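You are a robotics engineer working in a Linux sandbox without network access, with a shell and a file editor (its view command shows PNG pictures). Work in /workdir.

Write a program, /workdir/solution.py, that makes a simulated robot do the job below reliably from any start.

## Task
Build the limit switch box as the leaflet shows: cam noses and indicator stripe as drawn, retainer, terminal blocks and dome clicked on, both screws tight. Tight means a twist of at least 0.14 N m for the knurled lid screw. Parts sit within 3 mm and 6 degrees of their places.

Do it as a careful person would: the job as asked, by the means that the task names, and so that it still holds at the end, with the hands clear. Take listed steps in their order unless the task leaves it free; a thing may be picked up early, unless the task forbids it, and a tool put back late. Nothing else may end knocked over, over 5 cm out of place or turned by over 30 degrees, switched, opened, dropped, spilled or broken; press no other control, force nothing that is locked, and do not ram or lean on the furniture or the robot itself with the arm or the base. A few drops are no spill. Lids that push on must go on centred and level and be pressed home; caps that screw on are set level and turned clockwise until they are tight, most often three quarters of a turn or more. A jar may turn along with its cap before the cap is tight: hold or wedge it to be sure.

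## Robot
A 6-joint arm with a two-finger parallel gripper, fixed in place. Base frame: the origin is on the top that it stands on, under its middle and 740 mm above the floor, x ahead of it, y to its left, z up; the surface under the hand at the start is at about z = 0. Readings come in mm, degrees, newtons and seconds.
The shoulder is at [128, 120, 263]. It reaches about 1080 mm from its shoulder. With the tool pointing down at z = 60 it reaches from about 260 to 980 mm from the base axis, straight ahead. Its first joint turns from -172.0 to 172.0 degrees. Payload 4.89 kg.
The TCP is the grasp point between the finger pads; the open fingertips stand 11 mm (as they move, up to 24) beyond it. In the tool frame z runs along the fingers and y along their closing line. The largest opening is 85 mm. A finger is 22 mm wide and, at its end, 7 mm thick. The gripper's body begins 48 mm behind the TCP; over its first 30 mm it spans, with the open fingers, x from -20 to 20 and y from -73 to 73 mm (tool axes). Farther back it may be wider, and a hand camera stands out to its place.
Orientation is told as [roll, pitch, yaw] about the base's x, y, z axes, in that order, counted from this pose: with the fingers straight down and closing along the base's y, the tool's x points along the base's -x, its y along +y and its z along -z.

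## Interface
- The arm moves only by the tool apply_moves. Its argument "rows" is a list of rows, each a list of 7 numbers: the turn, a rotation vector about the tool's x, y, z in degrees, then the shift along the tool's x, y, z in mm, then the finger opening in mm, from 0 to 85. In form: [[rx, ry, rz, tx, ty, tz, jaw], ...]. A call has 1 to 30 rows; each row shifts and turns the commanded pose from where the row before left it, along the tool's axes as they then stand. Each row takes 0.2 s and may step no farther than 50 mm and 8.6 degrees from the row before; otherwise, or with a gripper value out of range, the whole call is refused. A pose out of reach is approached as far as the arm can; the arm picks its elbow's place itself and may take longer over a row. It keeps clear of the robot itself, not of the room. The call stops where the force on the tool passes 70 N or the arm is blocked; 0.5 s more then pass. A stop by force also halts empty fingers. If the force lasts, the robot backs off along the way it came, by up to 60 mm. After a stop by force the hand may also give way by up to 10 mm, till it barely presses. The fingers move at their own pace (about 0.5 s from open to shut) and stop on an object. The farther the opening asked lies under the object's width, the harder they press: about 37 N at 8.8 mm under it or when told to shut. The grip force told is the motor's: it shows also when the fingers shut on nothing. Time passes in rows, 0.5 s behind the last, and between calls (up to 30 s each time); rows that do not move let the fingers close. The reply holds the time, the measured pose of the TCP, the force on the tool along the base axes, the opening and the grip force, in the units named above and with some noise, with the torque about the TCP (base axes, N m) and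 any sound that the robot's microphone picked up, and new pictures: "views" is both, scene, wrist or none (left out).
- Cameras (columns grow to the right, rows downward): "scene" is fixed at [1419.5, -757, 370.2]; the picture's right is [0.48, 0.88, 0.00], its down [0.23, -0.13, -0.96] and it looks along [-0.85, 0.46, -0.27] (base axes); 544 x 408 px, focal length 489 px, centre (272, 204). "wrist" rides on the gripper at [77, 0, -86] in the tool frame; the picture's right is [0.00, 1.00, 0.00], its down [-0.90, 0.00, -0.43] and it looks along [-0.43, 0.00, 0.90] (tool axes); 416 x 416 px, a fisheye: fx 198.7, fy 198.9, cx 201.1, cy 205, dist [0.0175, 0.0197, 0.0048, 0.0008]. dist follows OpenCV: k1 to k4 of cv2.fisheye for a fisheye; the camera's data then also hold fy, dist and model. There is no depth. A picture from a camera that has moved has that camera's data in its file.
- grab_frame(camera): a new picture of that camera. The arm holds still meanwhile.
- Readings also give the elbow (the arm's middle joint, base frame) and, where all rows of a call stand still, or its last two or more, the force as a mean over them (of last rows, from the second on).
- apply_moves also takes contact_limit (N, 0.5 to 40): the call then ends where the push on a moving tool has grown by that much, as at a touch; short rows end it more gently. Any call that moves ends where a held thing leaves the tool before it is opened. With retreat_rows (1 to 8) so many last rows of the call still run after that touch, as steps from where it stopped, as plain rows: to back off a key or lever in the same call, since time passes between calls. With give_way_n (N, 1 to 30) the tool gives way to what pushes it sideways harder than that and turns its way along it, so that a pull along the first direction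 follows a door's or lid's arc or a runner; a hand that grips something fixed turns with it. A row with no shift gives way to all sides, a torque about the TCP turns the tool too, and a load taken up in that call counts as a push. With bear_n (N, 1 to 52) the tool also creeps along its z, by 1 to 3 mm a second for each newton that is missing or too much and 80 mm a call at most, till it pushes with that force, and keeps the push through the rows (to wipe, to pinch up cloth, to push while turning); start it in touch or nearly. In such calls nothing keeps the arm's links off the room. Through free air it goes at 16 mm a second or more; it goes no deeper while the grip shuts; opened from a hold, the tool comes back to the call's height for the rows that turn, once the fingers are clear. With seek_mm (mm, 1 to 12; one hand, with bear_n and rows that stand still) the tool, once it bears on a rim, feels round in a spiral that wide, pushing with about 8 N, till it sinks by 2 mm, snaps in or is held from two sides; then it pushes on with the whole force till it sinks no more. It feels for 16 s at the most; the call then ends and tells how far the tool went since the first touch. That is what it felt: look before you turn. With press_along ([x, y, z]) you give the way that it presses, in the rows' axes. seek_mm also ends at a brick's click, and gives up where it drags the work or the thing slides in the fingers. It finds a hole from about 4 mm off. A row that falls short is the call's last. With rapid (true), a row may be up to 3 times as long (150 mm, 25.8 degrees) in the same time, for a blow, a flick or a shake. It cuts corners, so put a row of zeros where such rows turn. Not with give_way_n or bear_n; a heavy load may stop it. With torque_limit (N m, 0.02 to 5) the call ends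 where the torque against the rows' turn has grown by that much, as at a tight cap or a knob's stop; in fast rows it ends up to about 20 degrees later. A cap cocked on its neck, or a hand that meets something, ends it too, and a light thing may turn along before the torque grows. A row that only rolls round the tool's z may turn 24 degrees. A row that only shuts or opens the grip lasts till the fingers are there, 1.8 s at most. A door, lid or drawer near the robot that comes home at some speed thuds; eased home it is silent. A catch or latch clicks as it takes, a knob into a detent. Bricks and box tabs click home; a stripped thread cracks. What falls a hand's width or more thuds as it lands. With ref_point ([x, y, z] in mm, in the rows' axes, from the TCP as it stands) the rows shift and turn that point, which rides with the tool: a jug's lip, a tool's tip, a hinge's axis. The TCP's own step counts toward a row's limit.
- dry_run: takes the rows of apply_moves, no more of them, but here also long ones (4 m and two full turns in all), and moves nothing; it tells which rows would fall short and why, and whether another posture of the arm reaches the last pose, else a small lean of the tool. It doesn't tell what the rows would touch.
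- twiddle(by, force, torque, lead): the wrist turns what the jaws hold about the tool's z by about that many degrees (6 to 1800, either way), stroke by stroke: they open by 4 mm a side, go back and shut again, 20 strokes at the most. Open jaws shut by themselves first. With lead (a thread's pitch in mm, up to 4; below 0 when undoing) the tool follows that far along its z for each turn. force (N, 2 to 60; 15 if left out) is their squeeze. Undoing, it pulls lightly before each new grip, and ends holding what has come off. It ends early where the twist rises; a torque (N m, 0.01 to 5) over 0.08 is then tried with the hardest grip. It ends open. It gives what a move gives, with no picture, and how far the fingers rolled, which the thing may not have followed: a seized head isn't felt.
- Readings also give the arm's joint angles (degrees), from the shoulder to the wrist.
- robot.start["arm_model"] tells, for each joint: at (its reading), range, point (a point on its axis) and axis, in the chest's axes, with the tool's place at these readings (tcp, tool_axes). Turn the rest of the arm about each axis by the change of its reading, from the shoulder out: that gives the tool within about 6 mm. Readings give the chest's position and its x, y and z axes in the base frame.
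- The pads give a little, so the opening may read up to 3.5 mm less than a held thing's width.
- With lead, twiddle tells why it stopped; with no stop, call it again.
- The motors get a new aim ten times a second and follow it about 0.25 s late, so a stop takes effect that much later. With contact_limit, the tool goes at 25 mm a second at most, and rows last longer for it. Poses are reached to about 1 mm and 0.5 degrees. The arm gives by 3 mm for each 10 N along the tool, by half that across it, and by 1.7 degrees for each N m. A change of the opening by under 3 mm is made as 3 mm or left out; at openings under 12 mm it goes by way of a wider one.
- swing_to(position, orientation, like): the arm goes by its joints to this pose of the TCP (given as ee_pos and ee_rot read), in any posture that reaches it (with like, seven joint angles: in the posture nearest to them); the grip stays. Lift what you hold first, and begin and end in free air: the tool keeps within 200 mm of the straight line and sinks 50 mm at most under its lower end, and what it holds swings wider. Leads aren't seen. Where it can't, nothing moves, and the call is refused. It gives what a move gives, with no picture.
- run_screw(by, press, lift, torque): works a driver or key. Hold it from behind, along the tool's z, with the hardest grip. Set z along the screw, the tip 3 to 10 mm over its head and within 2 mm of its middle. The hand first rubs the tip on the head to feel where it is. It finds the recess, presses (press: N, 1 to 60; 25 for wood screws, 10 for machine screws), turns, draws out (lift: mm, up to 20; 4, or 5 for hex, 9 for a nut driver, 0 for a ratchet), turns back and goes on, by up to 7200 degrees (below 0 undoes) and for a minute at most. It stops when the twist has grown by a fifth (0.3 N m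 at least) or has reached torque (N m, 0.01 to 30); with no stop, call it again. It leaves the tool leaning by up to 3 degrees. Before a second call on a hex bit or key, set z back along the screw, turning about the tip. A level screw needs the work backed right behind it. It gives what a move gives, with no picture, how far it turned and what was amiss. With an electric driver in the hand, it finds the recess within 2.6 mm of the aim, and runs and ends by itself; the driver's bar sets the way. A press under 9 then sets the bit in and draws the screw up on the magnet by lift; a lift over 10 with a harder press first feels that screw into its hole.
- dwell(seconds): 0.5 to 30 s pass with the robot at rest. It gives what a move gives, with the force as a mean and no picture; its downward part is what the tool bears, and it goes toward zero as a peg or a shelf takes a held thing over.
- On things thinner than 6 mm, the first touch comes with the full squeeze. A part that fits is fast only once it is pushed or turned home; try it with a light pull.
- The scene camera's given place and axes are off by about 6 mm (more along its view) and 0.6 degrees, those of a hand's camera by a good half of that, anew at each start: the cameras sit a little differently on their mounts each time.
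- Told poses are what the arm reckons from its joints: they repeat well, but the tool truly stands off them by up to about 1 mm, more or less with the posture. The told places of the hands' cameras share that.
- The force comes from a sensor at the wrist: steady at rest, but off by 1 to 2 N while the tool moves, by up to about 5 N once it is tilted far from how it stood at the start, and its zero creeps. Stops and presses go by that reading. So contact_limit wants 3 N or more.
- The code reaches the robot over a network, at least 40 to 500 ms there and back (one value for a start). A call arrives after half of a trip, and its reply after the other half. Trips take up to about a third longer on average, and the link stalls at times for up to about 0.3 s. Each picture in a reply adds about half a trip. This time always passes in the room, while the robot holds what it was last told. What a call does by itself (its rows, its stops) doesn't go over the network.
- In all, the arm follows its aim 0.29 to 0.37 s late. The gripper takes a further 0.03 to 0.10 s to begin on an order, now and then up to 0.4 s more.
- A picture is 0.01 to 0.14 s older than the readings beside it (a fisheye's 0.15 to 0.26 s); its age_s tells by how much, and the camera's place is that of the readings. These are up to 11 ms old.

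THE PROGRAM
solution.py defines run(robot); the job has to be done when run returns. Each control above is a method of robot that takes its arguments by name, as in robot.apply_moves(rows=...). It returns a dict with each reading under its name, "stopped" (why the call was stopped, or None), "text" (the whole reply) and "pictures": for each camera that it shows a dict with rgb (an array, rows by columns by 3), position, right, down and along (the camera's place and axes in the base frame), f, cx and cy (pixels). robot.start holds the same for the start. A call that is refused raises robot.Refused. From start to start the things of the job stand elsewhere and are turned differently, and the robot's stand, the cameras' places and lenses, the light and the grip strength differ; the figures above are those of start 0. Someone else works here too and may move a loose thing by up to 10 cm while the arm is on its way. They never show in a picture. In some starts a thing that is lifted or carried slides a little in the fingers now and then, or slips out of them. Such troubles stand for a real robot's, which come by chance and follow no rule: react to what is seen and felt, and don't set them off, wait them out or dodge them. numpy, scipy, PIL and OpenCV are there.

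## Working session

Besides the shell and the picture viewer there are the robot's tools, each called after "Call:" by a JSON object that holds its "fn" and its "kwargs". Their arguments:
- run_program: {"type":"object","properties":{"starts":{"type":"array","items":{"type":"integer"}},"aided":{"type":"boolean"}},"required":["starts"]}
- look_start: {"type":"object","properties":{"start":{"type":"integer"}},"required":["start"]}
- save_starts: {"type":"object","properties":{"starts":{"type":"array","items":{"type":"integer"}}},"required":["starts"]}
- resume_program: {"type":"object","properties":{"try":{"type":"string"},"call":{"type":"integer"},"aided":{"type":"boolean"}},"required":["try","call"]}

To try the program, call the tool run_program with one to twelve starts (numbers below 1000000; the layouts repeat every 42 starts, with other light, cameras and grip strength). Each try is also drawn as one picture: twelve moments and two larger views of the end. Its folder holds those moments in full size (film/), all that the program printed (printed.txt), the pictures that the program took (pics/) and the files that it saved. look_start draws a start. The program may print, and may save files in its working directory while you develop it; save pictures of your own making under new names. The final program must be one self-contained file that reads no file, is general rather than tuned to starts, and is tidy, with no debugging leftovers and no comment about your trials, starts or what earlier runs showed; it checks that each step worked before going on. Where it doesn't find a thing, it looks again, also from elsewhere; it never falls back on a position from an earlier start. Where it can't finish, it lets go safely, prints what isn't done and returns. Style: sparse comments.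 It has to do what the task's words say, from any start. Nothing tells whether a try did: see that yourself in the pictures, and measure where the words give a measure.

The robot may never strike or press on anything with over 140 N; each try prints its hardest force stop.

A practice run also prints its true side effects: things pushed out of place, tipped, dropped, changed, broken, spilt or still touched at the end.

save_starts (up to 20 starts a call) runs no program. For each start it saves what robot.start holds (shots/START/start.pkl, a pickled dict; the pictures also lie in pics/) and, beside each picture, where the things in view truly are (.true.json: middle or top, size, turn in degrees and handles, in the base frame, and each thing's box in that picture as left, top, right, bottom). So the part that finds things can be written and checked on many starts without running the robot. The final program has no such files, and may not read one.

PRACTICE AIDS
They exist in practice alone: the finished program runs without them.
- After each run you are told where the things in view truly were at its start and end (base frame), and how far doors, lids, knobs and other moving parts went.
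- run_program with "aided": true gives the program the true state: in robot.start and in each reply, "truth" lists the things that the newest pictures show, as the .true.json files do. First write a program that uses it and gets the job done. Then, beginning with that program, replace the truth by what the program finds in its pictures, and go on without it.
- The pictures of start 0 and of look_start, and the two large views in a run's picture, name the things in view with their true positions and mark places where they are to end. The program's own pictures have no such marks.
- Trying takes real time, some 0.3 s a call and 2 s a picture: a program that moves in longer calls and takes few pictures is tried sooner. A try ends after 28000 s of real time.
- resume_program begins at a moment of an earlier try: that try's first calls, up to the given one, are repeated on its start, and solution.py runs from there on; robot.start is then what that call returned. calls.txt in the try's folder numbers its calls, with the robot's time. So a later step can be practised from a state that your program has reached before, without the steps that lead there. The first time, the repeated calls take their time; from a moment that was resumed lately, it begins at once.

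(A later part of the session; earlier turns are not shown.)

Call:
{"fn": "run_program", "kwargs": {"starts": [0,34,43,44,46,47,49,55], "aided": true}}

```text
start 0: the program ran to its end; ended at 1856 s after 759 calls; force stops 0; side effects: none; picture: runs/021_start0/film.png
truly, at the start (base frame, mm): shaft bush middle [542.0, -410.0, 9.0], turned 140.0 degrees; cam shaft middle [715.0, -205.0, 51.0], turned 0.0 degrees; red cam middle [772.0, -499.0, 5.0], turned 19.0 degrees; cam spacer middle [708.0, -455.0, 5.0], turned -35.0 degrees; green cam middle [745.0, -348.0, 5.0], turned 97.0 degrees; microswitch middle [595.0, -541.0, 5.0], turned 81.0 degrees; microswitch middle [474.0, -175.0, 5.0], turned 122.0 degrees; switch insulator middle [449.0, -422.0, 4.0], turned 57.0 degrees; switch box lid middle [290.0, -202.0, 30.0], turned -7.0 degrees; indicator drum middle [919.0, -429.0, 8.0], turned 111.0 degrees; switch retainer middle [311.0, -418.0, 6.0], turned -5.0 degrees; grey terminal block middle [859.0, -245.0, 8.0], turned -103.0 degrees; blue terminal block middle [913.0, -107.0, 8.0], turned 170.0 degrees; yellow terminal block middle [914.0, -56.0, 8.0], turned 177.0 degrees; knurled lid screw middle [731.0, -153.0, 6.0], turned -67.0 degrees; knurled lid screw middle [894.0, -336.0, 6.0], turned 118.0 degrees
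truly, at the end (base frame, mm): switch box lid middle [550.0, -320.0, 64.0], turned 0.0 degrees; indicator drum middle [551.0, -320.0, 101.0], turned 180.0 degrees; knurled lid screw middle [622.0, -320.0, 59.0], turned 89.0 degrees; knurled lid screw middle [478.0, -320.0, 59.0], turned 115.0 degrees; clear dome middle [550.0, -320.0, 102.0], turned 120.0 degrees; limit switch box leaflet middle [555.0, 14.0, 133.0], turned -2.0 degrees
The limit switch box is built.
calls 759 pics 213 real 2110 cpu 169 done 17 mishaps 2

start 34: the program ran to its end; ended at 1281 s after 528 calls; force stops 0; side effects: none; picture: runs/021_start34/film.png
truly, at the start (base frame, mm): shaft bush middle [565.0, -491.0, 9.0], turned 49.0 degrees; cam shaft middle [665.0, -255.0, 51.0], turned 0.0 degrees; red cam middle [473.0, -299.0, 5.0], turned -150.0 degrees; cam spacer middle [647.0, -366.0, 5.0], turned -135.0 degrees; green cam middle [894.0, -409.0, 5.0], turned 97.0 degrees; microswitch middle [210.0, -302.0, 5.0], turned 165.0 degrees; microswitch middle [297.0, -631.0, 5.0], turned -13.0 degrees; switch insulator middle [323.0, -474.0, 4.0], turned 115.0 degrees; switch box lid middle [451.0, -595.0, 30.0], turned -72.0 degrees; indicator drum middle [454.0, -246.0, 8.0], turned 33.0 degrees; switch retainer middle [265.0, -556.0, 6.0], turned 27.0 degrees; grey terminal block middle [548.0, -583.0, 8.0], turned -175.0 degrees; blue terminal block middle [762.0, -87.0, 8.0], turned -85.0 degrees; yellow terminal block middle [644.0, -454.0, 8.0], turned 57.0 degrees; knurled lid screw middle [840.0, -562.0, 6.0], turned -107.0 degrees; knurled lid screw middle [693.0, -530.0, 6.0], turned -33.0 degrees
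truly, at the end (base frame, mm): shaft bush middle [500.0, -370.0, 27.0], turned 111.0 degrees; cam shaft middle [487.0, -383.0, 39.0], turned -130.0 degrees; red cam middle [473.0, -299.0, 5.0], turned -150.0 degrees; cam spacer middle [647.0, -366.0, 5.0], turned -135.0 degrees; green cam middle [894.0, -409.0, 5.0], turned 97.0 degrees; microswitch middle [210.0, -302.0, 5.0], turned 165.0 degrees; microswitch middle [297.0, -631.0, 5.0], turned -13.0 degrees; switch insulator middle [323.0, -474.0, 4.0], turned 115.0 degrees; switch box lid middle [451.0, -595.0, 30.0], turned -72.0 degrees; indicator drum middle [454.0, -246.0, 8.0], turned 33.0 degrees; switch retainer middle [265.0, -556.0, 6.0], turned 27.0 degrees; grey terminal block middle [548.0, -583.0, 8.0], turned -175.0 degrees; blue terminal block middle [762.0, -87.0, 8.0], turned -85.0 degrees; yellow terminal block middle [644.0, -454.0, 8.0], turned 57.0 degrees; knurled lid screw middle [840.0, -562.0, 6.0], turned -107.0 degrees; knurled lid screw middle [693.0, -530.0, 6.0], turned -33.0 degrees
Trouble: the shaft was not found.
Not fitted: shaft, red cam, spacer, green cam, microswitch, insulator, microswitch, retainer, blue terminal block, yellow terminal block, grey terminal block, lid, lid screw, lid screw, indicator drum, dome
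calls 528 pics 215 real 1137 cpu 139 done 1 mishaps 4

start 43: the program ran to its end; ended at 1714 s after 665 calls; force stops 0; side effects: none; picture: runs/021_start43/film.png
truly, at the start (base frame, mm): shaft bush middle [535.0, -219.0, 9.0], turned -151.0 degrees; cam shaft middle [665.0, -255.0, 51.0], turned 0.0 degrees; red cam middle [706.0, -359.0, 5.0], turned -156.0 degrees; cam spacer middle [462.0, -485.0, 5.0], turned -8.0 degrees; green cam middle [601.0, -232.0, 5.0], turned -139.0 degrees; microswitch middle [251.0, -601.0, 5.0], turned -52.0 degrees; microswitch middle [471.0, -567.0, 5.0], turned 72.0 degrees; switch insulator middle [391.0, -236.0, 4.0], turned 154.0 degrees; switch box lid middle [317.0, -418.0, 30.0], turned -126.0 degrees; indicator drum middle [735.0, -517.0, 8.0], turned 151.0 degrees; switch retainer middle [90.0, -441.0, 6.0], turned -10.0 degrees; grey terminal block middle [874.0, -314.0, 8.0], turned -101.0 degrees; blue terminal block middle [837.0, -235.0, 8.0], turned -156.0 degrees; yellow terminal block middle [642.0, -347.0, 8.0], turned 151.0 degrees; knurled lid screw middle [857.0, -372.0, 6.0], turned -17.0 degrees; knurled lid screw middle [526.0, -284.0, 6.0], turned -170.0 degrees
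truly, at the end (base frame, mm): switch box lid middle [500.0, -370.0, 64.0], turned 180.0 degrees; indicator drum middle [500.0, -370.0, 101.0], turned -180.0 degrees; knurled lid screw middle [428.0, -370.0, 59.0], turned 57.0 degrees; knurled lid screw middle [572.0, -370.0, 59.0], turned -20.0 degrees; clear dome middle [500.0, -370.0, 102.0], turned 163.0 degrees; limit switch box leaflet middle [408.0, -40.0, 133.0], turned 2.0 degrees
The limit switch box is built.
calls 665 pics 203 real 1697 cpu 172 done 17 mishaps 4

start 44: the program ran to its end; ended at 2161 s after 878 calls; force stops 0; side effects: none; picture: runs/021_start44/film.png
truly, at the start (base frame, mm): shaft bush middle [470.0, -455.0, 9.0], turned 159.0 degrees; cam shaft middle [715.0, -205.0, 51.0], turned 0.0 degrees; red cam middle [966.0, -114.0, 5.0], turned 145.0 degrees; cam spacer middle [561.0, -470.0, 5.0], turned -150.0 degrees; green cam middle [724.0, -466.0, 5.0], turned 45.0 degrees; microswitch middle [301.0, -184.0, 5.0], turned -177.0 degrees; microswitch middle [494.0, -190.0, 5.0], turned 176.0 degrees; switch insulator middle [424.0, -533.0, 4.0], turned -85.0 degrees; switch box lid middle [346.0, -278.0, 30.0], turned -7.0 degrees; indicator drum middle [824.0, -308.0, 8.0], turned 60.0 degrees; switch retainer middle [150.0, -394.0, 6.0], turned 7.0 degrees; grey terminal block middle [609.0, -188.0, 8.0], turned -176.0 degrees; blue terminal block middle [935.0, -319.0, 8.0], turned -179.0 degrees; yellow terminal block middle [897.0, -477.0, 8.0], turned 127.0 degrees; knurled lid screw middle [730.0, -351.0, 6.0], turned 70.0 degrees; knurled lid screw middle [892.0, -201.0, 6.0], turned -149.0 degrees
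truly, at the end (base frame, mm): cam shaft middle [550.0, -320.0, 58.0], turned -4.0 degrees; switch box lid middle [550.0, -320.0, 64.0], turned 0.0 degrees; indicator drum middle [824.0, -308.0, 8.0], turned 60.0 degrees; knurled lid screw middle [478.0, -320.0, 59.0], turned 117.0 degrees; knurled lid screw middle [668.0, -458.0, 34.0], turned 65.0 degrees; clear dome middle [411.0, -414.0, 13.0], turned -163.0 degrees; limit switch box leaflet middle [451.0, -30.0, 133.0], turned -8.0 degrees
Trouble: the lid screw can't be reached.
Not fitted: lid screw, indicator drum, dome
calls 878 pics 293 real 2003 cpu 307 done 14 mishaps 4

start 46: the program ran to its end; ended at 2684 s after 1007 calls; force stops 0; side effects: none; picture: runs/021_start46/film.png
truly, at the start (base frame, mm): shaft bush middle [762.0, -414.0, 9.0], turned 18.0 degrees; cam shaft middle [665.0, -255.0, 51.0], turned 0.0 degrees; red cam middle [962.0, -320.0, 5.0], turned -107.0 degrees; cam spacer middle [843.0, -387.0, 5.0], turned 43.0 degrees; green cam middle [719.0, -621.0, 5.0], turned 57.0 degrees; microswitch middle [326.0, -344.0, 5.0], turned -140.0 degrees; microswitch middle [354.0, -278.0, 5.0], turned 91.0 degrees; switch insulator middle [401.0, -202.0, 4.0], turned 157.0 degrees; switch box lid middle [162.0, -316.0, 30.0], turned 35.0 degrees; indicator drum middle [821.0, -478.0, 8.0], turned -21.0 degrees; switch retainer middle [181.0, -568.0, 6.0], turned -21.0 degrees; grey terminal block middle [483.0, -205.0, 8.0], turned -7.0 degrees; blue terminal block middle [641.0, -515.0, 8.0], turned -2.0 degrees; yellow terminal block middle [687.0, -466.0, 8.0], turned -15.0 degrees; knurled lid screw middle [427.0, -269.0, 6.0], turned -166.0 degrees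; knurled lid screw middle [589.0, -237.0, 6.0], turned 78.0 degrees
truly, at the end (base frame, mm): switch box lid middle [500.0, -370.0, 64.0], turned 0.0 degrees; indicator drum middle [500.0, -370.0, 101.0], turned 0.0 degrees; knurled lid screw middle [428.0, -370.0, 59.0], turned 117.0 degrees; knurled lid screw middle [572.0, -370.0, 59.0], turned 82.0 degrees; clear dome middle [500.0, -370.0, 102.0], turned -81.0 degrees; limit switch box leaflet middle [505.0, -43.0, 133.0], turned -2.0 degrees
The limit switch box is built.
calls 1007 pics 271 real 2537 cpu 207 done 17 mishaps 15

start 47: the program ran to its end; ended at 1653 s after 649 calls; force stops 0; side effects: none; picture: runs/021_start47/film.png
truly, at the start (base frame, mm): shaft bush middle [724.0, -397.0, 9.0], turned -116.0 degrees; cam shaft middle [715.0, -205.0, 51.0], turned 0.0 degrees; red cam middle [880.0, -286.0, 5.0], turned -24.0 degrees; cam spacer middle [779.0, -256.0, 5.0], turned 178.0 degrees; green cam middle [843.0, -451.0, 5.0], turned 95.0 degrees; microswitch middle [560.0, -158.0, 5.0], turned -69.0 degrees; microswitch middle [223.0, -556.0, 5.0], turned 19.0 degrees; switch insulator middle [334.0, -114.0, 4.0], turned 140.0 degrees; switch box lid middle [271.0, -277.0, 30.0], turned 156.0 degrees; indicator drum middle [910.0, -114.0, 8.0], turned 110.0 degrees; switch retainer middle [279.0, -516.0, 6.0], turned 17.0 degrees; grey terminal block middle [694.0, -274.0, 8.0], turned -59.0 degrees; blue terminal block middle [615.0, -420.0, 8.0], turned -12.0 degrees; yellow terminal block middle [623.0, -123.0, 8.0], turned -78.0 degrees; knurled lid screw middle [850.0, -570.0, 6.0], turned 60.0 degrees; knurled lid screw middle [525.0, -474.0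, 6.0], turned -141.0 degrees
truly, at the end (base frame, mm): switch box lid middle [550.0, -320.0, 64.0], turned -180.0 degrees; indicator drum middle [550.0, -320.0, 101.0], turned 0.0 degrees; knurled lid screw middle [622.0, -320.0, 59.0], turned 69.0 degrees; knurled lid screw middle [478.0, -320.0, 59.0], turned 120.0 degrees; clear dome middle [550.0, -320.0, 102.0], turned -104.0 degrees; limit switch box leaflet middle [594.0, 15.0, 133.0], turned -2.0 degrees
The limit switch box is built.
calls 649 pics 190 real 1713 cpu 151 done 17 mishaps 0

start 49: the program ran to its end; ended at 2576 s after 1028 calls; force stops 0; side effects: none; picture: runs/021_start49/film.png
truly, at the start (base frame, mm): shaft bush middle [558.0, -215.0, 9.0], turned -72.0 degrees; cam shaft middle [665.0, -255.0, 51.0], turned 0.0 degrees; red cam middle [895.0, -472.0, 5.0], turned 51.0 degrees; cam spacer middle [713.0, -197.0, 5.0], turned 5.0 degrees; green cam middle [495.0, -217.0, 5.0], turned -13.0 degrees; microswitch middle [536.0, -472.0, 5.0], turned 28.0 degrees; microswitch middle [299.0, -643.0, 5.0], turned 6.0 degrees; switch insulator middle [372.0, -267.0, 4.0], turned 77.0 degrees; switch box lid middle [377.0, -490.0, 30.0], turned 151.0 degrees; indicator drum middle [661.0, -366.0, 8.0], turned -123.0 degrees; switch retainer middle [175.0, -450.0, 6.0], turned 40.0 degrees; grey terminal block middle [758.0, -146.0, 8.0], turned -48.0 degrees; blue terminal block middle [884.0, -305.0, 8.0], turned 165.0 degrees; yellow terminal block middle [789.0, -412.0, 8.0], turned -161.0 degrees; knurled lid screw middle [542.0, -297.0, 6.0], turned -160.0 degrees; knurled lid screw middle [402.0, -208.0, 6.0], turned -39.0 degrees
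truly, at the end (base frame, mm): cam shaft middle [500.0, -370.0, 58.0], turned 0.0 degrees; switch box lid middle [500.0, -370.0, 64.0], turned -180.0 degrees; indicator drum middle [661.0, -366.0, 8.0], turned -123.0 degrees; knurled lid screw middle [428.0, -370.0, 59.0], turned 114.0 degrees; knurled lid screw middle [283.0, -425.0, 6.0], turned -59.0 degrees; clear dome middle [204.0, -255.0, 13.0], turned -152.0 degrees; limit switch box leaflet middle [477.0, -36.0, 133.0], turned -5.0 degrees
Trouble: the lid screw could not be fitted.
Not fitted: lid screw, indicator drum, dome
calls 1028 pics 298 real 2238 cpu 218 done 14 mishaps 16

start 55: the program ran to its end; ended at 2148 s after 848 calls; force stops 0; side effects: none; picture: runs/021_start55/film.png
truly, at the start (base frame, mm): shaft bush middle [816.0, -195.0, 9.0], turned -87.0 degrees; cam shaft middle [785.0, -226.0, 51.0], turned -45.0 degrees; red cam middle [905.0, -201.0, 5.0], turned 99.0 degrees; cam spacer middle [467.0, -227.0, 5.0], turned 44.0 degrees; green cam middle [727.0, -93.0, 5.0], turned -84.0 degrees; microswitch middle [420.0, -282.0, 5.0], turned 85.0 degrees; microswitch middle [518.0, 78.0, 5.0], turned 70.0 degrees; switch insulator middle [398.0, -81.0, 4.0], turned 172.0 degrees; switch box lid middle [426.0, 198.0, 30.0], turned 172.0 degrees; indicator drum middle [684.0, -355.0, 8.0], turned 33.0 degrees; switch retainer middle [283.0, 0.0, 6.0], turned -52.0 degrees; grey terminal block middle [850.0, -361.0, 8.0], turned 10.0 degrees; blue terminal block middle [763.0, -384.0, 8.0], turned 119.0 degrees; yellow terminal block middle [858.0, -526.0, 8.0], turned 119.0 degrees; knurled lid screw middle [597.0, -440.0, 6.0], turned -80.0 degrees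; knurled lid screw middle [607.0, -300.0, 6.0], turned -7.0 degrees
truly, at the end (base frame, mm): switch box lid middle [587.0, -191.0, 64.0], turned 135.0 degrees; indicator drum middle [587.0, -191.0, 101.0], turned -45.0 degrees; knurled lid screw middle [638.0, -242.0, 59.0], turned 129.0 degrees; knurled lid screw middle [536.0, -140.0, 59.0], turned 133.0 degrees; clear dome middle [587.0, -191.0, 102.0], turned 36.0 degrees; limit switch box leaflet middle [763.0, 83.0, 133.0], turned -46.0 degrees
The limit switch box is built.
calls 848 pics 231 real 2067 cpu 193 done 17 mishaps 10
```

```bash
cd /workdir; for s in 34 44 49; do echo "== $s"; W=170 bash dev/brief.sh 021_start$s | grep -v "rose to" | head -48; done
```

```text
== 34
# 39 way [(20, 0, 5), (220, 0, 5)]
# 43 leaflet 2 0.44 [ 3.6 -6.3 -2.4] -0.1
# 46 leaflet held 2.9 [-0.5  0.9  0.7]
# 56 leaflet 2 0.42 [ 2.3 -0.4 -1. ] 1.1
# 116 inspect bush 0.75 [ 0.2 -0.6  7.9] [-0.2  0.2 -0. ]
# 138 hold 1 0.33 [ 0.  -0.1  0. ] [ 0.  -0.  -0.2]
# 141 hold 1 0.1 [-0.  -0.2 -0. ] [0. 0. 0.]
# 144 gap 29.5 [-0.5 -0.3]
# 147 gap 26.0 [-1.4  2.3]
# 150 gap 27.8 [2.9 3.7]
# 153 gap 28.0 [3.1 3.3]
# 156 gap 27.7 [-0.5  3.7]
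# 159 MISHAP the shaft does not go in
# 161 hold 1 0.23 [0. 0. 0.] [ 0.  -0.  -0.1]
# 163 gap 22.2 [-0.1  0.1]
# 174 inspect shaft 0.26 [ 1.3  1.3 -0.9] [-0.4 -0.8 -0.6]
# 286 examine [156.2 115.   12. ] {shaft:(0.21 0.2)}
# 302 MISHAP the shaft was not found
# 388 examine [148.8 130.   12. ] {shaft:(0.23 0.23)}
# 412 MISHAP the shaft was not found
# 493 examine [292.5 113.8  12. ] {shaft:(0.24 0.19)}
498 apply_m {n:27, j:85} t=1209.7 p=[166.4, 97.1, 280.3] F=[0.0, 1.1, 0.8] o=85.2 out of reach, approached as far as the arm can: row 20 (row 20: the arm would meet the r
499 apply_m {n:21, j:85} t=1213.6 p=[227.4, 27.5, 188.3] F=[0.8, -1.1, 1.5] o=85.2 out of reach, approached as far as the arm can: row 16 (row 16: the arm would meet the 
# 503 examine [152.5  90.   12. ] {shaft:(0.21 0.14)}
# 509 MISHAP the shaft was not found
# 514 leaflet 2 0.65 [ 1.2 -1.6 -1.4] 0.1
# 517 leaflet held 2.9 [-0.4  1.   1.7]
# 527 leaflet 2 0.68 [ 0.1 -0.7 -1.2] 0.2
== 44
# 41 way [(20, 0, 5), (140, 0, 5)]
# 45 leaflet 2 0.42 [-1.6 -3.7 -1. ] 0.1
# 48 leaflet held 2.8 [ 0.9  0.3 -0.2]
# 58 leaflet 2 0.49 [-0.5 -0.3 -1.6] 0.4
# 121 inspect bush 0.73 [ 0.4 -0.2  7.1] [ 0.6 -0.2  0. ]
# 185 gap 27.8 [0.5 0.2]
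# 246 examine [ 301.2 -185.    12. ] {spacer:(0.22 0.22), microswi:(0.41 0.41)}
# 246 found microswitch [ 303.5 -183.4   -0.6] -177 0 0.41
# 387 hold 1 0.32 [-0.  -0.1 -0. ] [-0.   0.   0.2]
579 apply_m {n:21, j:0} t=1246.6 p=[587.4, -459.9, 181.7] F=[1.6, -1.3, 0.1] o=0.0 heard: thud | stopped in row 7: the held thing left the tool; the commanded pose is now
# 579 MISHAP the lid screw has left the fingers
624 twiddle {by:1800, force:15, torque:0.21, lead:0.8} t=1457.2 p=[478.0, -319.8, 106.7] F=[0.33, 0.11, -0.4] o=26.0 fingers rolled: 413.0 | strokes: 5 | stopped: the twi
633 twiddle {by:1800, force:15, torque:0.21, lead:0.8} t=1500.9 p=[478.0, -319.2, 107.5] F=[-0.06, 0.04, -0.29] o=26.0 fingers rolled: 0.0 | strokes: 2 | stopped: the twi
634 twiddle {by:30, force:15, torque:0.21, lead:0.8} t=1511.9 p=[478.0, -319.2, 107.6] F=[0.46, 0.06, 0.09] o=26.8 fingers rolled: 0.0 | strokes: 2 | stopped: the twist a
# 648 examine [ -97.5 -397.5   12. ] {spacer:(0.1 0.1), microswi:(0.15 0.15), grey ter:(0.12 0.11), lid scre:(0.21 0.21)}
# 677 examine [ -96.2 -238.8   12. ] {shaft:(0.25 0.25), spacer:(0.2 0.02), microswi:(0.23 0.18), grey ter:(0.19 0.13), lid scre:(0.24 0.24)}
# 685 examine [ 667.5 -460.    12. ] {shaft:(0.19 0.19), microswi:(0.26 0.26), insulato:(0.3 0.29), grey ter:(0.21 0.21), lid scre:(0.19 0.18), dome:(0.13 0.13)}
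# 693 examine [ 333.8 -772.5   12. ] {shaft:(0.27 0.26), spacer:(0.25 0.25), microswi:(0.19 0.19), grey ter:(0.18 0.18), lid scre:(0.29 0.29)}
# 702 examine [1191.2 -315.    12. ] {shaft:(0.25 0.25), spacer:(0.16 0.16), microswi:(0.18 0.18), grey ter:(0.14 0.14), lid scre:(0.24 0.24), dome:(0.16 0.16)}
# 706 MISHAP the lid screw can't be reached
# 733 examine [ -97.5 -472.5   12. ] {spacer:(0.1 0.1), microswi:(0.16 0.16), lid scre:(0.24 0.21)}
# 738 MISHAP the lid screw can't be reached
# 766 examine [ -96.2 -240.    12. ] {shaft:(0.25 0.25), spacer:(0.2 0.03), microswi:(0.24 0.18), grey ter:(0.17 0.17), lid scre:(0.24 0.24)}
# 774 examine [ -98.8 -622.5   12. ] {lid scre:(0.24 0.24)}
# 788 examine [ -98.8 -366.2   12. ] {shaft:(0.22 0.2), spacer:(0.09 0.09), microswi:(0.16 0.16), grey ter:(0.11 0.11), lid scre:(0.22 0.22)}
# 823 examine [ -96.2 -325.    12. ] {spacer:(0.17 0.01), microswi:(0.18 0.18), grey ter:(0.2 0.12), lid scre:(0.25 0.25)}
# 831 examine [ 571.2 -755.    12. ] {shaft:(0.27 0.27), microswi:(0.17 0.17), grey ter:(0.17 0.17), lid scre:(0.25 0.25), dome:(0.16 0.16)}
# 839 examine [ 675.  -442.5   12. ] {shaft:(0.18 0.18), insulato:(0.26 0.25), grey ter:(0.2 0.2), lid scre:(0.19 0.18), dome:(0.11 0.11)}
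# 847 examine [ 666.2 -457.5   12. ] {shaft:(0.17 0.17), insulato:(0.3 0.27), grey ter:(0.2 0.2), lid scre:(0.18 0.17), dome:(0.1 0.1)}
# 855 examine [ 333.8 -777.5   12. ] {shaft:(0.28 0.28), spacer:(0.24 0.24), microswi:(0.21 0.21), grey ter:(0.22 0.17), lid scre:(0.23 0.23)}
# 859 MISHAP the lid screw can't be reached
# 864 leaflet 2 0.65 [-0.2 -1.7 -1.9] -0.2
# 867 leaflet held 2.8 [0.5 1.  0.4]
# 877 leaflet 2 0.68 [ 2.  -0.8 -1.2] -0.2
== 49
# 36 way [(20, 20, 10), (120, 20, 10)]
# 40 leaflet 2 0.6 [ 1.8 -4.1 -2.9] 0.4
# 43 leaflet held 2.9 [0.8 1.4 0.6]
# 53 leaflet 2 0.62 [ 0.5  1.7 -2.3] 0.3
# 116 inspect bush 0.7 [ 0.7 -0.8  6. ] [-0.3 -0.1 -0. ]
# 138 hold 1 0.31 [ 0.1 -0.   0. ] [ 0.  -0.  -0.8]
# 314 inspect microswitch 0.41 [-0.1 -0.   1. ] [-0.   0.1 -0.1]
# 388 inspect microswitch 0.41 [ 0.  -0.4  1.5] [-0.2 -0.2 -1.2]
# 451 hold 1 0.29 [0.  0.1 0. ] [0.  0.  0.1]
# 509 pre 0.47 0.48 [ 1.4  0.6 -0.2]
# 528 hold 1 0.33 [ 0.6 -0.1  0. ] [-0.   0.   1.4]
# 584 hold 1 0.53 [-0.3 -0.1  0.3] [ 3.8 -0.   4.5]
601 twiddle {by:1800, force:15, torque:0.21, lead:0.8} t=1548.6 p=[429.1, -370.3, 106.7] F=[-0.69, -0.11, -0.53] o=25.9 fingers rolled: 409.0 | strokes: 5 | stopped: the 
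602 twiddle {by:30, force:15, torque:0.21, lead:0.8} t=1561.1 p=[428.6, -370.0, 106.8] F=[-0.56, 0.26, -0.51] o=25.9 fingers rolled: 9.0 | strokes: 2 | stopped: the twist
630 apply_m {contact_limit:6, n:8, j:33} t=1637.6 p=[259.6, -389.3, 34.2] F=[-1.2, 1.9, 0.6] o=32.4 out of reach, approached as far as the arm can: row 6 (row 6: the arm 
# 631 MISHAP the fingers met something beside the lid screw
658 apply_m {contact_limit:6, n:8, j:33} t=1703.3 p=[259.3, -389.6, 32.9] F=[-1.4, 1.6, 1.1] o=33.5 out of reach, approached as far as the arm can: row 6 (row 6: the arm 
# 659 MISHAP the fingers met something beside the lid screw
671 apply_m {contact_limit:6, n:8, j:33} t=1734.1 p=[259.2, -389.0, 33.3] F=[-1.4, 1.3, 1.3] o=33.1 out of reach, approached as far as the arm can: row 6 (row 6: the arm 
# 672 MISHAP the fingers met something beside the lid screw
699 apply_m {contact_limit:6, n:8, j:33} t=1799.2 p=[258.8, -389.5, 32.2] F=[-1.2, 1.8, 1.1] o=33.1 out of reach, approached as far as the arm can: row 6 (row 6: the arm 
# 700 MISHAP the fingers met something beside the lid screw
# 724 pre 0.65 0.56 [-1.6 -0.4 -0.1]
742 apply_m {contact_limit:6, n:8, j:33} t=1900.2 p=[260.6, -389.9, 34.7] F=[-1.1, 2.0, 1.4] o=33.1 out of reach, approached as far as the arm can: row 6 (row 6: the arm 
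# 743 MISHAP the fingers met something beside the lid screw
770 apply_m {contact_limit:6, n:8, j:33} t=1965.8 p=[260.9, -388.8, 33.4] F=[-1.0, 1.8, 1.2] o=33.1 out of reach, approached as far as the arm can: row 6 (row 6: the arm 
# 771 MISHAP the fingers met something beside the lid screw
798 apply_m {contact_limit:6, n:8, j:33} t=2031.4 p=[260.2, -388.5, 33.9] F=[-1.3, 1.5, 1.5] o=32.8 out of reach, approached as far as the arm can: row 6 (row 6: the arm 
# 799 MISHAP the fingers met something beside the lid screw
826 apply_m {contact_limit:6, n:8, j:33} t=2097.5 p=[259.7, -389.3, 32.9] F=[-1.3, 1.9, 1.9] o=33.5 out of reach, approached as far as the arm can: row 6 (row 6: the arm 
# 827 MISHAP the fingers met something beside the lid screw
855 apply_m {contact_limit:6, n:8, j:33} t=2165.2 p=[260.1, -388.7, 34.3] F=[-2.0, 1.6, 1.4] o=32.8 out of reach, approached as far as the arm can: row 6 (row 6: the arm 
# 856 MISHAP the fingers met something beside the lid screw
868 apply_m {contact_limit:6, n:8, j:33} t=2196.2 p=[259.3, -388.7, 34.4] F=[-1.9, 1.5, 1.4] o=33.5 out of reach, approached as far as the arm can: row 6 (row 6: the arm 
# 869 MISHAP the fingers met something beside the lid screw
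896 apply_m {contact_limit:6, n:8, j:33} t=2262.5 p=[260.0, -389.3, 33.6] F=[-1.8, 1.6, 1.6] o=33.1 out of reach, approached as far as the arm can: row 6 (row 6: the arm 
# 897 MISHAP the fingers met something beside the lid screw
924 apply_m {contact_limit:6, n:8, j:33} t=2328.2 p=[260.2, -389.3, 33.1] F=[-1.7, 1.6, 1.1] o=32.8 out of reach, approached as far as the arm can: row 6 (row 6: the arm 
# 925 MISHAP the fingers met something beside the lid screw
937 apply_m {contact_limit:6, n:8, j:33} t=2358.9 p=[259.6, -388.7, 34.2] F=[-1.5, 1.7, 1.2] o=33.1 out of reach, approached as far as the arm can: row 5 (row 5: the arm 
# 938 MISHAP the fingers met something beside the lid screw
965 apply_m {contact_limit:6, n:8, j:33} t=2424.6 p=[258.7, -388.2, 33.7] F=[-1.3, 1.7, 1.1] o=32.8 out of reach, approached as far as the arm can: row 6 (row 6: the arm 
# 966 MISHAP the fingers met something beside the lid screw
993 apply_m {contact_limit:6, n:8, j:33} t=2490.6 p=[259.3, -389.1, 32.8] F=[-1.2, 1.7, 1.6] o=32.8 out of reach, approached as far as the arm can: row 6 (row 6: the arm 
# 994 MISHAP the fingers met something beside the lid screw
1007 apply_m {contact_limit:6, n:8, j:33} t=2523.3 p=[259.3, -390.1, 34.1] F=[-1.3, 1.5, 1.2] o=33.5 out of reach, approached as far as the arm can: row 6 (row 6: the arm
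# 1008 MISHAP the fingers met something beside the lid screw
# 1014 leaflet 2 0.63 [-2.  -1.7 -1.8] -0.5
```

```bash
cd /workdir; for s in 0 43 46 55; do echo "== $s"; W=150 bash dev/brief.sh 021_start$s | grep -v "rose to\|leaflet" | head -44; done; grep -h " large \| update " runs/021_start{0,43,55}/trace.txt | cut -c1-100
```

```text
== 0
# 87 pre 0.33 0.49 [-0.  -0.5  0. ]
# 91 hold 1 0.24 [-0.4 -0.  -0. ] [-0.   0.   0.7]
# 94 hold 1 0.27 [-0.  0. -0.] [-0.   0.   0.2]
# 104 inspect shaft 0.37 [-0.1  0.3 -1.5] [ 0.1  0.5 -2.6]
# 162 gap 20.4 [-0.4  0.2]
# 184 gap 21.2 [-0.3 -0.3]
# 210 gap 10.1 [-0.1 -0.4]
# 221 inspect green cam 0.49 [-1.8 -0.8  0.4] [-0.2 -0.2  1. ]
# 258 inspect microswitch 0.34 [ 0.7 -0.6  1.2] [ 0.2 -0.2  1.5]
# 274 gap 22.2 [-0.   0.2]
# 289 found microswitch [ 475.  -177.5   -0.7] 123 0 0.42
# 308 inspect microswitch 0.37 [ 0.1 -0.6  3.9] [ 0.  -0.1 -0.2]
# 310 pre 0.38 0.37 [-5.3 -0.2 -0.1]
# 310 MISHAP the microswitch is not where it was
# 314 inspect microswitch 0.35 [-0.6 -0.8  4.3] [ 0.   0.2 -0.9]
# 316 pre 0.39 0.35 [-4.8 -0.  -0.2]
# 320 hold 1 0.23 [ 0.8 -0.3  0. ] [-0.  -0.  -1.4]
# 323 hold 1 0.25 [ 0.  -0.3  0. ] [ 0. -0.  0.]
# 325 gap 17.9 [-1.  -0.3]
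# 340 MISHAP the microswitch does not go in
# 385 examine [ 403.8 -490.    12. ] {spacer:(0.18 0.18), microswi:(0.41 0.41)}
# 385 found microswitch [ 401.3 -489.2   -0.5] -23 0 0.41
# 387 pre 0.39 0.41 [ 0.3 -0.4 -0.3]
# 394 hold 1 0.34 [-0.1 -0.2 -0. ] [ 0.  -0.  -0.5]
# 396 gap 14.2 [ 0.  -0.5]
# 407 inspect microswitch 0.4 [-0.9  0.3 -4.8] [-0.2  0.4 -0.4]
# 444 examine [ 913.8 -110.    12. ] {blue ter:(0.41 0.41)}
# 444 found blue terminal block [ 911.  -118.2    7.2] 170 90 0.41
# 467 hold 1 0.26 [0.  0.1 0. ] [-0.  -0.   0.4]
# 523 found grey terminal block [ 869.7 -247.5    7.1] -102 90 0.43
# 546 hold 1 0.34 [-0.1  0.  -0. ] [-0.   0.   0.3]
# 605 hold 1 0.6 [ 0.4 -0.3 -0.3] [-3.2  0.  -3.9]
622 twiddle {by:1800, force:15, torque:0.21, lead:0.8} t=1425.8 p=[478.3, -320.0, 106.5] F=[0.73, -0.08, 0.8] o=25.9 fingers rolled: 438.0 | strokes: 
# 628 inspect lid screw 0.58 [ 1.6  0.6 -1. ] [ 0.5 -1.1 -0. ]
631 twiddle {by:1800, force:15, torque:0.21, lead:0.8} t=1470.0 p=[477.9, -319.9, 107.9] F=[0.09, 0.25, 0.2] o=25.9 fingers rolled: 0.0 | strokes: 2 |
632 twiddle {by:30, force:15, torque:0.21, lead:0.8} t=1481.2 p=[477.9, -319.9, 108.0] F=[0.58, 0.42, -0.07] o=25.9 fingers rolled: 0.0 | strokes: 2 |
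679 twiddle {by:1800, force:15, torque:0.21, lead:0.8} t=1687.0 p=[622.1, -319.8, 107.1] F=[0.79, 0.39, 0.33] o=25.9 fingers rolled: 304.0 | strokes: 
680 twiddle {by:30, force:15, torque:0.21, lead:0.8} t=1698.9 p=[622.2, -319.8, 107.2] F=[0.97, 0.36, 0.0] o=25.9 fingers rolled: 0.0 | strokes: 2 | s
# 715 gap 10.1 [ 0.2 -0.5]
== 43
# 35 way [(20, 40, 0), (220, 40, 0)]
# 133 hold 1 0.27 [-0.1  0.  -0. ] [ 0.  0. -0.]
# 270 pre 0.0 0.51 [-3.2  3.3 -0. ]
# 270 MISHAP the microswitch is not where it was
# 274 examine [ 250.2 -599.7    4.2] {microswi:(0.01 -0.03)}
# 291 hold 1 0.19 [-0.  -0.3 -0. ] [-0. -0.  1.]
# 291 MISHAP the microswitch has slid in the fingers
# 318 inspect microswitch 0.39 [ 0.7  0.1 -1.2] [-0.6 -0.8 -0.7]
# 496 hold 1 0.22 [ 0.4  0.7 -0.3] [ 1.6 -0.   1.9]
498 apply_m {n:22, j:0} t=1082.4 p=[539.5, -301.7, 180.8] F=[0.0, 0.6, 0.0] o=0.0 heard: thud | stopped in row 6: the held thing left the tool; the co
# 498 MISHAP the lid screw has left the fingers
# 520 MISHAP the fingers did not close on the lid screw
# 530 hold 1 0.6 [ 0.2  0.7 -0.1] [ 4.3 -0.   5.1]
548 twiddle {by:1800, force:15, torque:0.21, lead:0.8} t=1314.7 p=[427.0, -369.4, 107.0] F=[-0.04, 0.04, -0.03] o=26.0 hardest press of base, trunk or
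549 twiddle {by:30, force:15, torque:0.21, lead:0.8} t=1326.3 p=[427.0, -369.5, 107.2] F=[0.19, -0.22, 0.23] o=26.0 hardest press of base, trunk or ar
# 565 hold 1 0.56 [ 0.2  1.  -0.1] [ 5.5 -0.   6.6]
583 twiddle {by:1800, force:15, torque:0.21, lead:0.8} t=1521.9 p=[571.4, -370.1, 106.3] F=[0.31, -0.08, 0.01] o=26.0 hardest press of base, trunk or 
584 twiddle {by:30, force:15, torque:0.21, lead:0.8} t=1534.1 p=[571.4, -370.2, 106.3] F=[0.58, 0.02, 0.08] o=26.0 hardest press of base, trunk or arm
== 46
# 36 way [(20, 0, 0), (120, 0, 0)]
# 115 inspect bush 0.7 [ 0.3 -0.5  5.8] [-0.2 -0.   0. ]
# 137 hold 1 0.28 [ 0. -0.  0.] [-0.  -0.  -0.2]
# 297 gap 14.0 [-0.1  0. ]
# 368 hold 1 0.21 [-0.1 -0.1 -0. ] [ 0.   0.  -0.3]
# 368 MISHAP the blue terminal block has slid in the fingers
# 385 hold 1 0.32 [-0.  -0.1 -0. ] [ 0.   0.  -0.7]
456 apply_m {contact_limit:4, n:8, j:0} t=1055.4 p=[305.0, -448.7, 36.2] F=[6.4, 0.9, 0.9] o=23.9 the forearm leant on something, up to 80 N | hardest
# 458 MISHAP something lies where a part was to be put down
# 470 found grey terminal block [ 303.1 -457.3    7.4] -50 90 0.44
479 apply_m {contact_limit:4, n:8, j:0} t=1114.8 p=[304.7, -448.6, 34.1] F=[5.2, 0.8, 0.7] o=23.9 the forearm leant on something, up to 67 N | hardest
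# 480 MISHAP something lies where a part was to be put down
501 apply_m {contact_limit:4, n:8, j:0} t=1172.3 p=[304.7, -449.1, 34.4] F=[6.8, 0.7, -0.5] o=23.9 the forearm leant on something, up to 87 N | hardes
# 503 MISHAP something lies where a part was to be put down
523 apply_m {contact_limit:4, n:7, j:0} t=1228.8 p=[305.2, -448.6, 34.5] F=[7.3, 0.9, -2.1] o=23.9 the forearm leant on something, up to 82 N | hardes
# 525 MISHAP something lies where a part was to be put down
545 apply_m {contact_limit:4, n:8, j:0} t=1286.4 p=[310.7, -448.7, 45.1] F=[7.1, 1.0, -1.2] o=23.9 the forearm leant on something, up to 114 N | harde
# 546 MISHAP something lies where a part was to be put down
567 apply_m {contact_limit:4, n:7, j:0} t=1343.7 p=[305.4, -449.1, 35.5] F=[7.4, 0.3, -0.7] o=23.9 the forearm leant on something, up to 72 N | hardes
# 568 MISHAP something lies where a part was to be put down
589 apply_m {contact_limit:4, n:8, j:0} t=1399.5 p=[305.3, -448.0, 33.1] F=[7.5, 0.9, -0.6] o=23.9 the forearm leant on something, up to 85 N | hardes
# 590 MISHAP something lies where a part was to be put down
# 602 found grey terminal block [ 303.1 -458.     7.5] -49 90 0.44
611 apply_m {contact_limit:4, n:7, j:0} t=1456.3 p=[304.5, -449.6, 34.2] F=[7.5, 0.7, -0.6] o=23.9 the forearm leant on something, up to 47 N | hardes
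# 612 MISHAP something lies where a part was to be put down
632 apply_m {contact_limit:4, n:7, j:0} t=1510.2 p=[305.2, -449.1, 34.9] F=[7.2, 0.4, -0.1] o=23.9 the forearm leant on something, up to 70 N | hardes
# 633 MISHAP something lies where a part was to be put down
# 646 found grey terminal block [ 302.7 -458.3    7.5] -48 90 0.43
655 apply_m {contact_limit:4, n:7, j:0} t=1568.9 p=[303.8, -449.0, 33.7] F=[7.3, -0.2, 0.0] o=23.9 the forearm leant on something, up to 80 N | hardes
# 656 MISHAP something lies where a part was to be put down
677 apply_m {contact_limit:4, n:8, j:0} t=1624.7 p=[305.1, -448.0, 32.9] F=[7.4, 1.2, -0.9] o=23.9 the forearm leant on something, up to 81 N | hardes
# 678 MISHAP something lies where a part was to be put down
# 690 found grey terminal block [ 303.  -458.1    7.3] -51 90 0.42
699 apply_m {contact_limit:4, n:8, j:0} t=1681.8 p=[305.4, -448.1, 35.3] F=[7.0, 0.8, -0.8] o=23.9 the forearm leant on something, up to 30 N | hardes
# 700 MISHAP something lies where a part was to be put down
# 715 pre 0.53 0.47 [ 1.6  0.2 -0.5]
721 apply_m {contact_limit:4, n:7, j:0} t=1737.2 p=[304.2, -450.1, 37.1] F=[6.4, 0.0, -2.3] o=23.9 the forearm leant on something, up to 84 N | hardes
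# 723 MISHAP something lies where a part was to be put down
743 apply_m {contact_limit:4, n:8, j:0} t=1792.9 p=[306.1, -448.1, 33.4] F=[7.2, 1.3, -0.9] o=23.9 the forearm leant on something, up to 60 N | hardes
# 744 MISHAP something lies where a part was to be put down
# 760 pre 0.58 0.48 [ 1.6  0.2 -0.3]
766 apply_m {contact_limit:4, n:7, j:0} t=1850.8 p=[304.6, -448.4, 31.9] F=[6.9, 1.2, -0.7] o=23.9 the forearm leant on something, up to 39 N | hardes
# 792 hold 1 0.33 [-0.1 -0.1  0. ] [-0.   0.   0.7]
# 849 hold 1 0.57 [ 0.7  2.2 -0.6] [-8.5 -0.  -7.6]
== 55
# 106 found shaft [ 784.8 -226.2    2.8] -47 0 0.44
# 112 hold 1 0.34 [0.2 0.  0. ] [-0.  -0.  -0.4]
# 140 gap 27.6 [0.  0.3]
# 214 gap 32.3 [ 0.7 -0.4]
# 225 inspect microswitch 0.31 [0.1 1.3 0.1] [-0.3  0.3  0.3]
# 258 hold 1 0.34 [-0.1  0.  -0. ] [ 0.  -0.   0.8]
# 272 inspect microswitch 0.38 [ 1.2  0.6 -2.9] [-0.   0.   0.7]
335 apply_m {contact_limit:4, n:7, j:0} t=717.6 p=[473.4, -335.3, 45.0] F=[-0.9, 1.9, -1.5] o=24.1 out of reach, approached as far as the arm can: row
# 336 MISHAP something lies where a part was to be put down
# 372 hold 1 0.34 [ 0.1 -0.3  0. ] [ 0.   0.  -0.8]
473 apply_m {contact_limit:4, n:8, j:0} t=1030.6 p=[499.1, -328.2, 48.8] F=[1.3, 0.6, -1.0] o=24.1 the forearm leant on something, up to 77 N | hardes
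# 474 MISHAP something lies where a part was to be put down
494 apply_m {contact_limit:4, n:8, j:0} t=1084.5 p=[487.4, -317.0, 46.8] F=[1.3, 0.3, -0.3] o=24.1 the forearm leant on something, up to 76 N | hardes
# 496 MISHAP something lies where a part was to be put down
# 508 found grey terminal block [ 480.4 -314.9    7.4] 9 90 0.43
516 apply_m {contact_limit:4, n:7, j:0} t=1139.9 p=[486.4, -316.5, 46.2] F=[1.5, 0.4, -0.8] o=24.1 the forearm leant on something, up to 78 N | hardes
# 517 MISHAP something lies where a part was to be put down
537 apply_m {contact_limit:4, n:7, j:0} t=1193.5 p=[487.2, -317.1, 46.8] F=[1.5, 0.3, -0.9] o=24.1 the forearm leant on something, up to 74 N | hardes
# 538 MISHAP something lies where a part was to be put down
559 apply_m {contact_limit:4, n:8, j:0} t=1249.1 p=[485.7, -316.3, 43.7] F=[1.1, 0.4, -0.6] o=24.1 the forearm leant on something, up to 76 N | hardes
# 560 MISHAP something lies where a part was to be put down
# 574 pre 0.54 0.47 [-0.2 -1.7 -0.2]
580 apply_m {contact_limit:4, n:8, j:0} t=1303.6 p=[486.8, -315.4, 46.1] F=[1.3, 0.8, -0.2] o=24.1 the forearm leant on something, up to 77 N | hardes
# 581 MISHAP something lies where a part was to be put down
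602 apply_m {contact_limit:4, n:7, j:0} t=1359.2 p=[486.4, -317.4, 45.7] F=[1.7, 0.2, -0.5] o=24.1 the forearm leant on something, up to 75 N | hardes
# 603 MISHAP something lies where a part was to be put down
623 apply_m {contact_limit:4, n:7, j:0} t=1413.1 p=[487.4, -318.4, 48.5] F=[1.5, 0.0, -0.5] o=24.1 the forearm leant on something, up to 75 N | hardes
# 624 MISHAP something lies where a part was to be put down
730 twiddle {by:1800, force:15, torque:0.21, lead:0.8} t=1756.8 p=[535.8, -139.5, 105.3] F=[0.35, 0.17, -1.41] o=26.0 hardest press of base, trunk or 
731 twiddle {by:30, force:15, torque:0.21, lead:0.8} t=1768.3 p=[535.8, -139.6, 105.2] F=[0.04, -0.05, -1.18] o=26.0 hardest press of base, trunk or a
# 749 hold 1 0.36 [-0.1 -1.8  0. ] [ 0.  -0.  -2.2]
# 749 MISHAP the lid screw has slid in the fingers
# 778 inspect lid screw 0.63 [-1.5 -0.5  3.5] [-0.  1.  0.]
782 twiddle {by:1800, force:15, torque:0.21, lead:0.8} t=1996.5 p=[637.8, -241.7, 106.1] F=[0.57, 0.42, -1.81] o=26.0 hardest press of base, trunk or 
783 twiddle {by:30, force:15, torque:0.21, lead:0.8} t=2008.9 p=[637.9, -241.6, 106.1] F=[-0.1, 0.58, -1.15] o=26.0 hardest press of base, trunk or ar
# 789 inspect lid screw 0.53 [-1.6 -0.1 -1.3] [0.3 0.8 0. ]
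# 10 large [ 548.8 -326.2] 2 [0.68, 0.26, 0.37]
# 12 large [ 277.6 -204.6] 2 [0.19, 0.16, 0.66]
# 14 large [ 768.7 -205. ] 2 [0.1, 0.3, 0.13]
# 46 update [ 713.8 -204.7    0. ] [-0.4  0.1  0.2]
# 46 update [ 713.8 -204.7    4. ] [-0.4  0.1  0.2]
# 46 update [ 290.4 -202.6    0.1] [ 0.1 -2.2  2. ]
# 19 large [ 307.6 -430.9] 1 [0.25, 0.31, 0.79]
# 19 large [ 501.2 -378.8] 1 [0.67, 0.42, 0.45]
# 21 large [ 722.5 -257.5] 2 [0.11, 0.46, 0.15]
# 88 update [ 663.5 -254.7   -1. ] [-1.1 -2.1 -1.3]
# 88 update [ 663.5 -254.7    3. ] [-1.1 -2.1 -1.3]
# 88 update [ 316.1 -417.2    0.1] [ 0.2 -0.7 -0.6]
# 19 large [ 835.6 -261.9] 2 [0.1, 0.47, 0.11]
# 21 large [ 591.9 -191.9] 2 [0.69, 0.33, 0.4]
# 23 large [429.2 214.8] 2 [0.19, 0.32, 0.78]
# 53 update [ 785.5 -226.4   -0.1] [ 0.5 -0.8 -0.3]
# 53 update [ 785.5 -226.4    3.9] [ 0.5 -0.8 -0.3]
# 53 update [426.2 196.9  -0.7] [ 0.6  0.  -2.3]
```

```bash
cd /workdir; grep -h "^456 " runs/021_start46/trace.txt; grep -h "^473 \|^335 " runs/021_start55/trace.txt; grep -h "^630 " runs/021_start49/trace.txt; grep -h "^498 " runs/021_start34/trace.txt; grep -h "hardest" runs/021_start43/trace.txt | head -2; for s in 0 34 43 44 46 47 49 55; do echo $s $(grep -c "leant" runs/021_start$s/trace.txt) $(grep -o "hardest press[^|]*" runs/021_start$s/trace.txt | tail -1); done; grep -n "^45[4-7]" runs/021_start46/calls.txt | cut -c1-300; cat dev/joint.py | head -40
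```

```text
456 apply_m {contact_limit:4, n:8, j:0} t=1055.4 p=[305.0, -448.7, 36.2] r=[-0.1, 58.2, 60.0] F=[6.4, 0.9, 0.9] T=[-0.15, 0.49, -0.62] o=23.9 g=48.7 the forearm leant on something, up to 80 N | hardest press of base, trunk or arm so far: 39 N | stops so far: 1 | stopped in row 7: the arm was blocked (forearm on something outside); the commanded pose is now the measured one
335 apply_m {contact_limit:4, n:7, j:0} t=717.6 p=[473.4, -335.3, 45.0] r=[-0.6, 58.1, 179.4] F=[-0.9, 1.9, -1.5] T=[-0.17, -0.23, -0.18] o=24.1 g=43.0 out of reach, approached as far as the arm can: row 3 (row 3: the arm would meet the robot's body; short by 4.0 mm and 0.0 degrees)
473 apply_m {contact_limit:4, n:8, j:0} t=1030.6 p=[499.1, -328.2, 48.8] r=[-0.7, 58.2, 99.7] F=[1.3, 0.6, -1.0] T=[-0.09, 0.06, -0.14] o=24.1 g=42.6 the forearm leant on something, up to 77 N | hardest press of base, trunk or arm so far: 75 N | stops so far: 1 | stopped in row 8: the arm was blocked (forearm on something outside); the commanded pose is now the measured one
630 apply_m {contact_limit:6, n:8, j:33} t=1637.6 p=[259.6, -389.3, 34.2] r=[-0.1, 40.2, 131.4] F=[-1.2, 1.9, 0.6] T=[-0.17, -0.06, 0.04] o=32.4 g=0.0 out of reach, approached as far as the arm can: row 6 (row 6: the arm would meet the robot's body; short by 5.0 mm and 0.0 degrees)
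498 apply_m {n:27, j:85} t=1209.7 p=[166.4, 97.1, 280.3] r=[-4.9, -28.1, -130.1] F=[0.0, 1.1, 0.8] T=[-0.15, -0.06, 0.05] o=85.2 g=0.1 out of reach, approached as far as the arm can: row 20 (row 20: the arm would meet the robot's body; short by 12.0 mm and 8.0 degrees)
517 apply_m {contact_limit:6, n:8, j:33} t=1136.7 p=[815.8, -365.6, 34.8] r=[0.3, 40.4, 175.8] F=[-0.47, 0.13, -0.05] T=[-0.01, 0.0, -0.07] o=32.3 g=0.0 the forearm leant on something, up to 41 N | hardest press of base, trunk or arm so far: 41 N
518 apply_m {n:3, j:0} t=1138.3 p=[815.6, -366.0, 35.0] r=[0.4, 40.5, 175.8] F=[-0.65, 0.19, -0.19] T=[0.0, -0.04, -0.06] o=0.0 g=41.1 the forearm leant on something, up to 42 N | hardest press of base, trunk or arm so far: 42 N
0 0
34 0
43 5 hardest press of base, trunk or arm so far: 45 N
44 0
46 30 hardest press of base, trunk or arm so far: 79 N
47 0
49 0
55 11 hardest press of base, trunk or arm so far: 76 N
454:454 1051.6 s apply_moves
455:455 1053.3 s apply_moves
456:456 1055.4 s apply_moves
457:457 1058.6 s apply_moves
from parts0 import *
def joint(items,mount,zfree=True,focal=False):
    poses=[p for _,p,_ in items];n=len(items)
    for reach in (3,2,2,1.5,1.5,1.5):
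        rows=[]
        for k,(sh,_,vs) in enumerate(items):
            for v in vs:
                P,px,nr,w=v.contour(sh,poses[k])
                if len(P)<5: continue
                off,q=v.seek(px,nr,reach);F=v.flow(P,nr,poses[k][:3,3])
                J=np.zeros((len(P),3*n+8));J[:,3*k:3*k+3]=F[:,[0,1,5]];J[:,-8]=F[:,2]*zfree
                J[:,-7]=((px-v.centre)*nr).sum(1)/100*focal
                J[:,-6:]=-v.flow(P,nr,v.eye)@np.kron(np.eye(2),v.pose[:3,:3]);rows.append(np.c_[J*3,off,w*q])
        s=robust_step(np.vstack(rows),reach,np.zeros(3*n+8))*3
        for k in range(n): poses[k]=nudged(poses[k],np.array([s[3*k],s[3*k+1],s[-8],0,0,s[3*k+2]]),poses[k][:3,3])
        mount[:]=mount@frame(s[-6:-3],s[-3:])
        for v in {id(v):v for it in items for v in it[2]}.values(): v.focal=v.focal*(1+s[-7]/100)
    R=np.vstack(rows);print(mount[:3,3].round(2),turn_of(mount).round(2),'z',poses[0][2,3].round(2),v.focal,np.median(abs(R[R[:,-1]>.5,-2])).round(3),[(p[:2,3].round(2),round(yaw_of(p),2)) for p in poses])
    return poses
```

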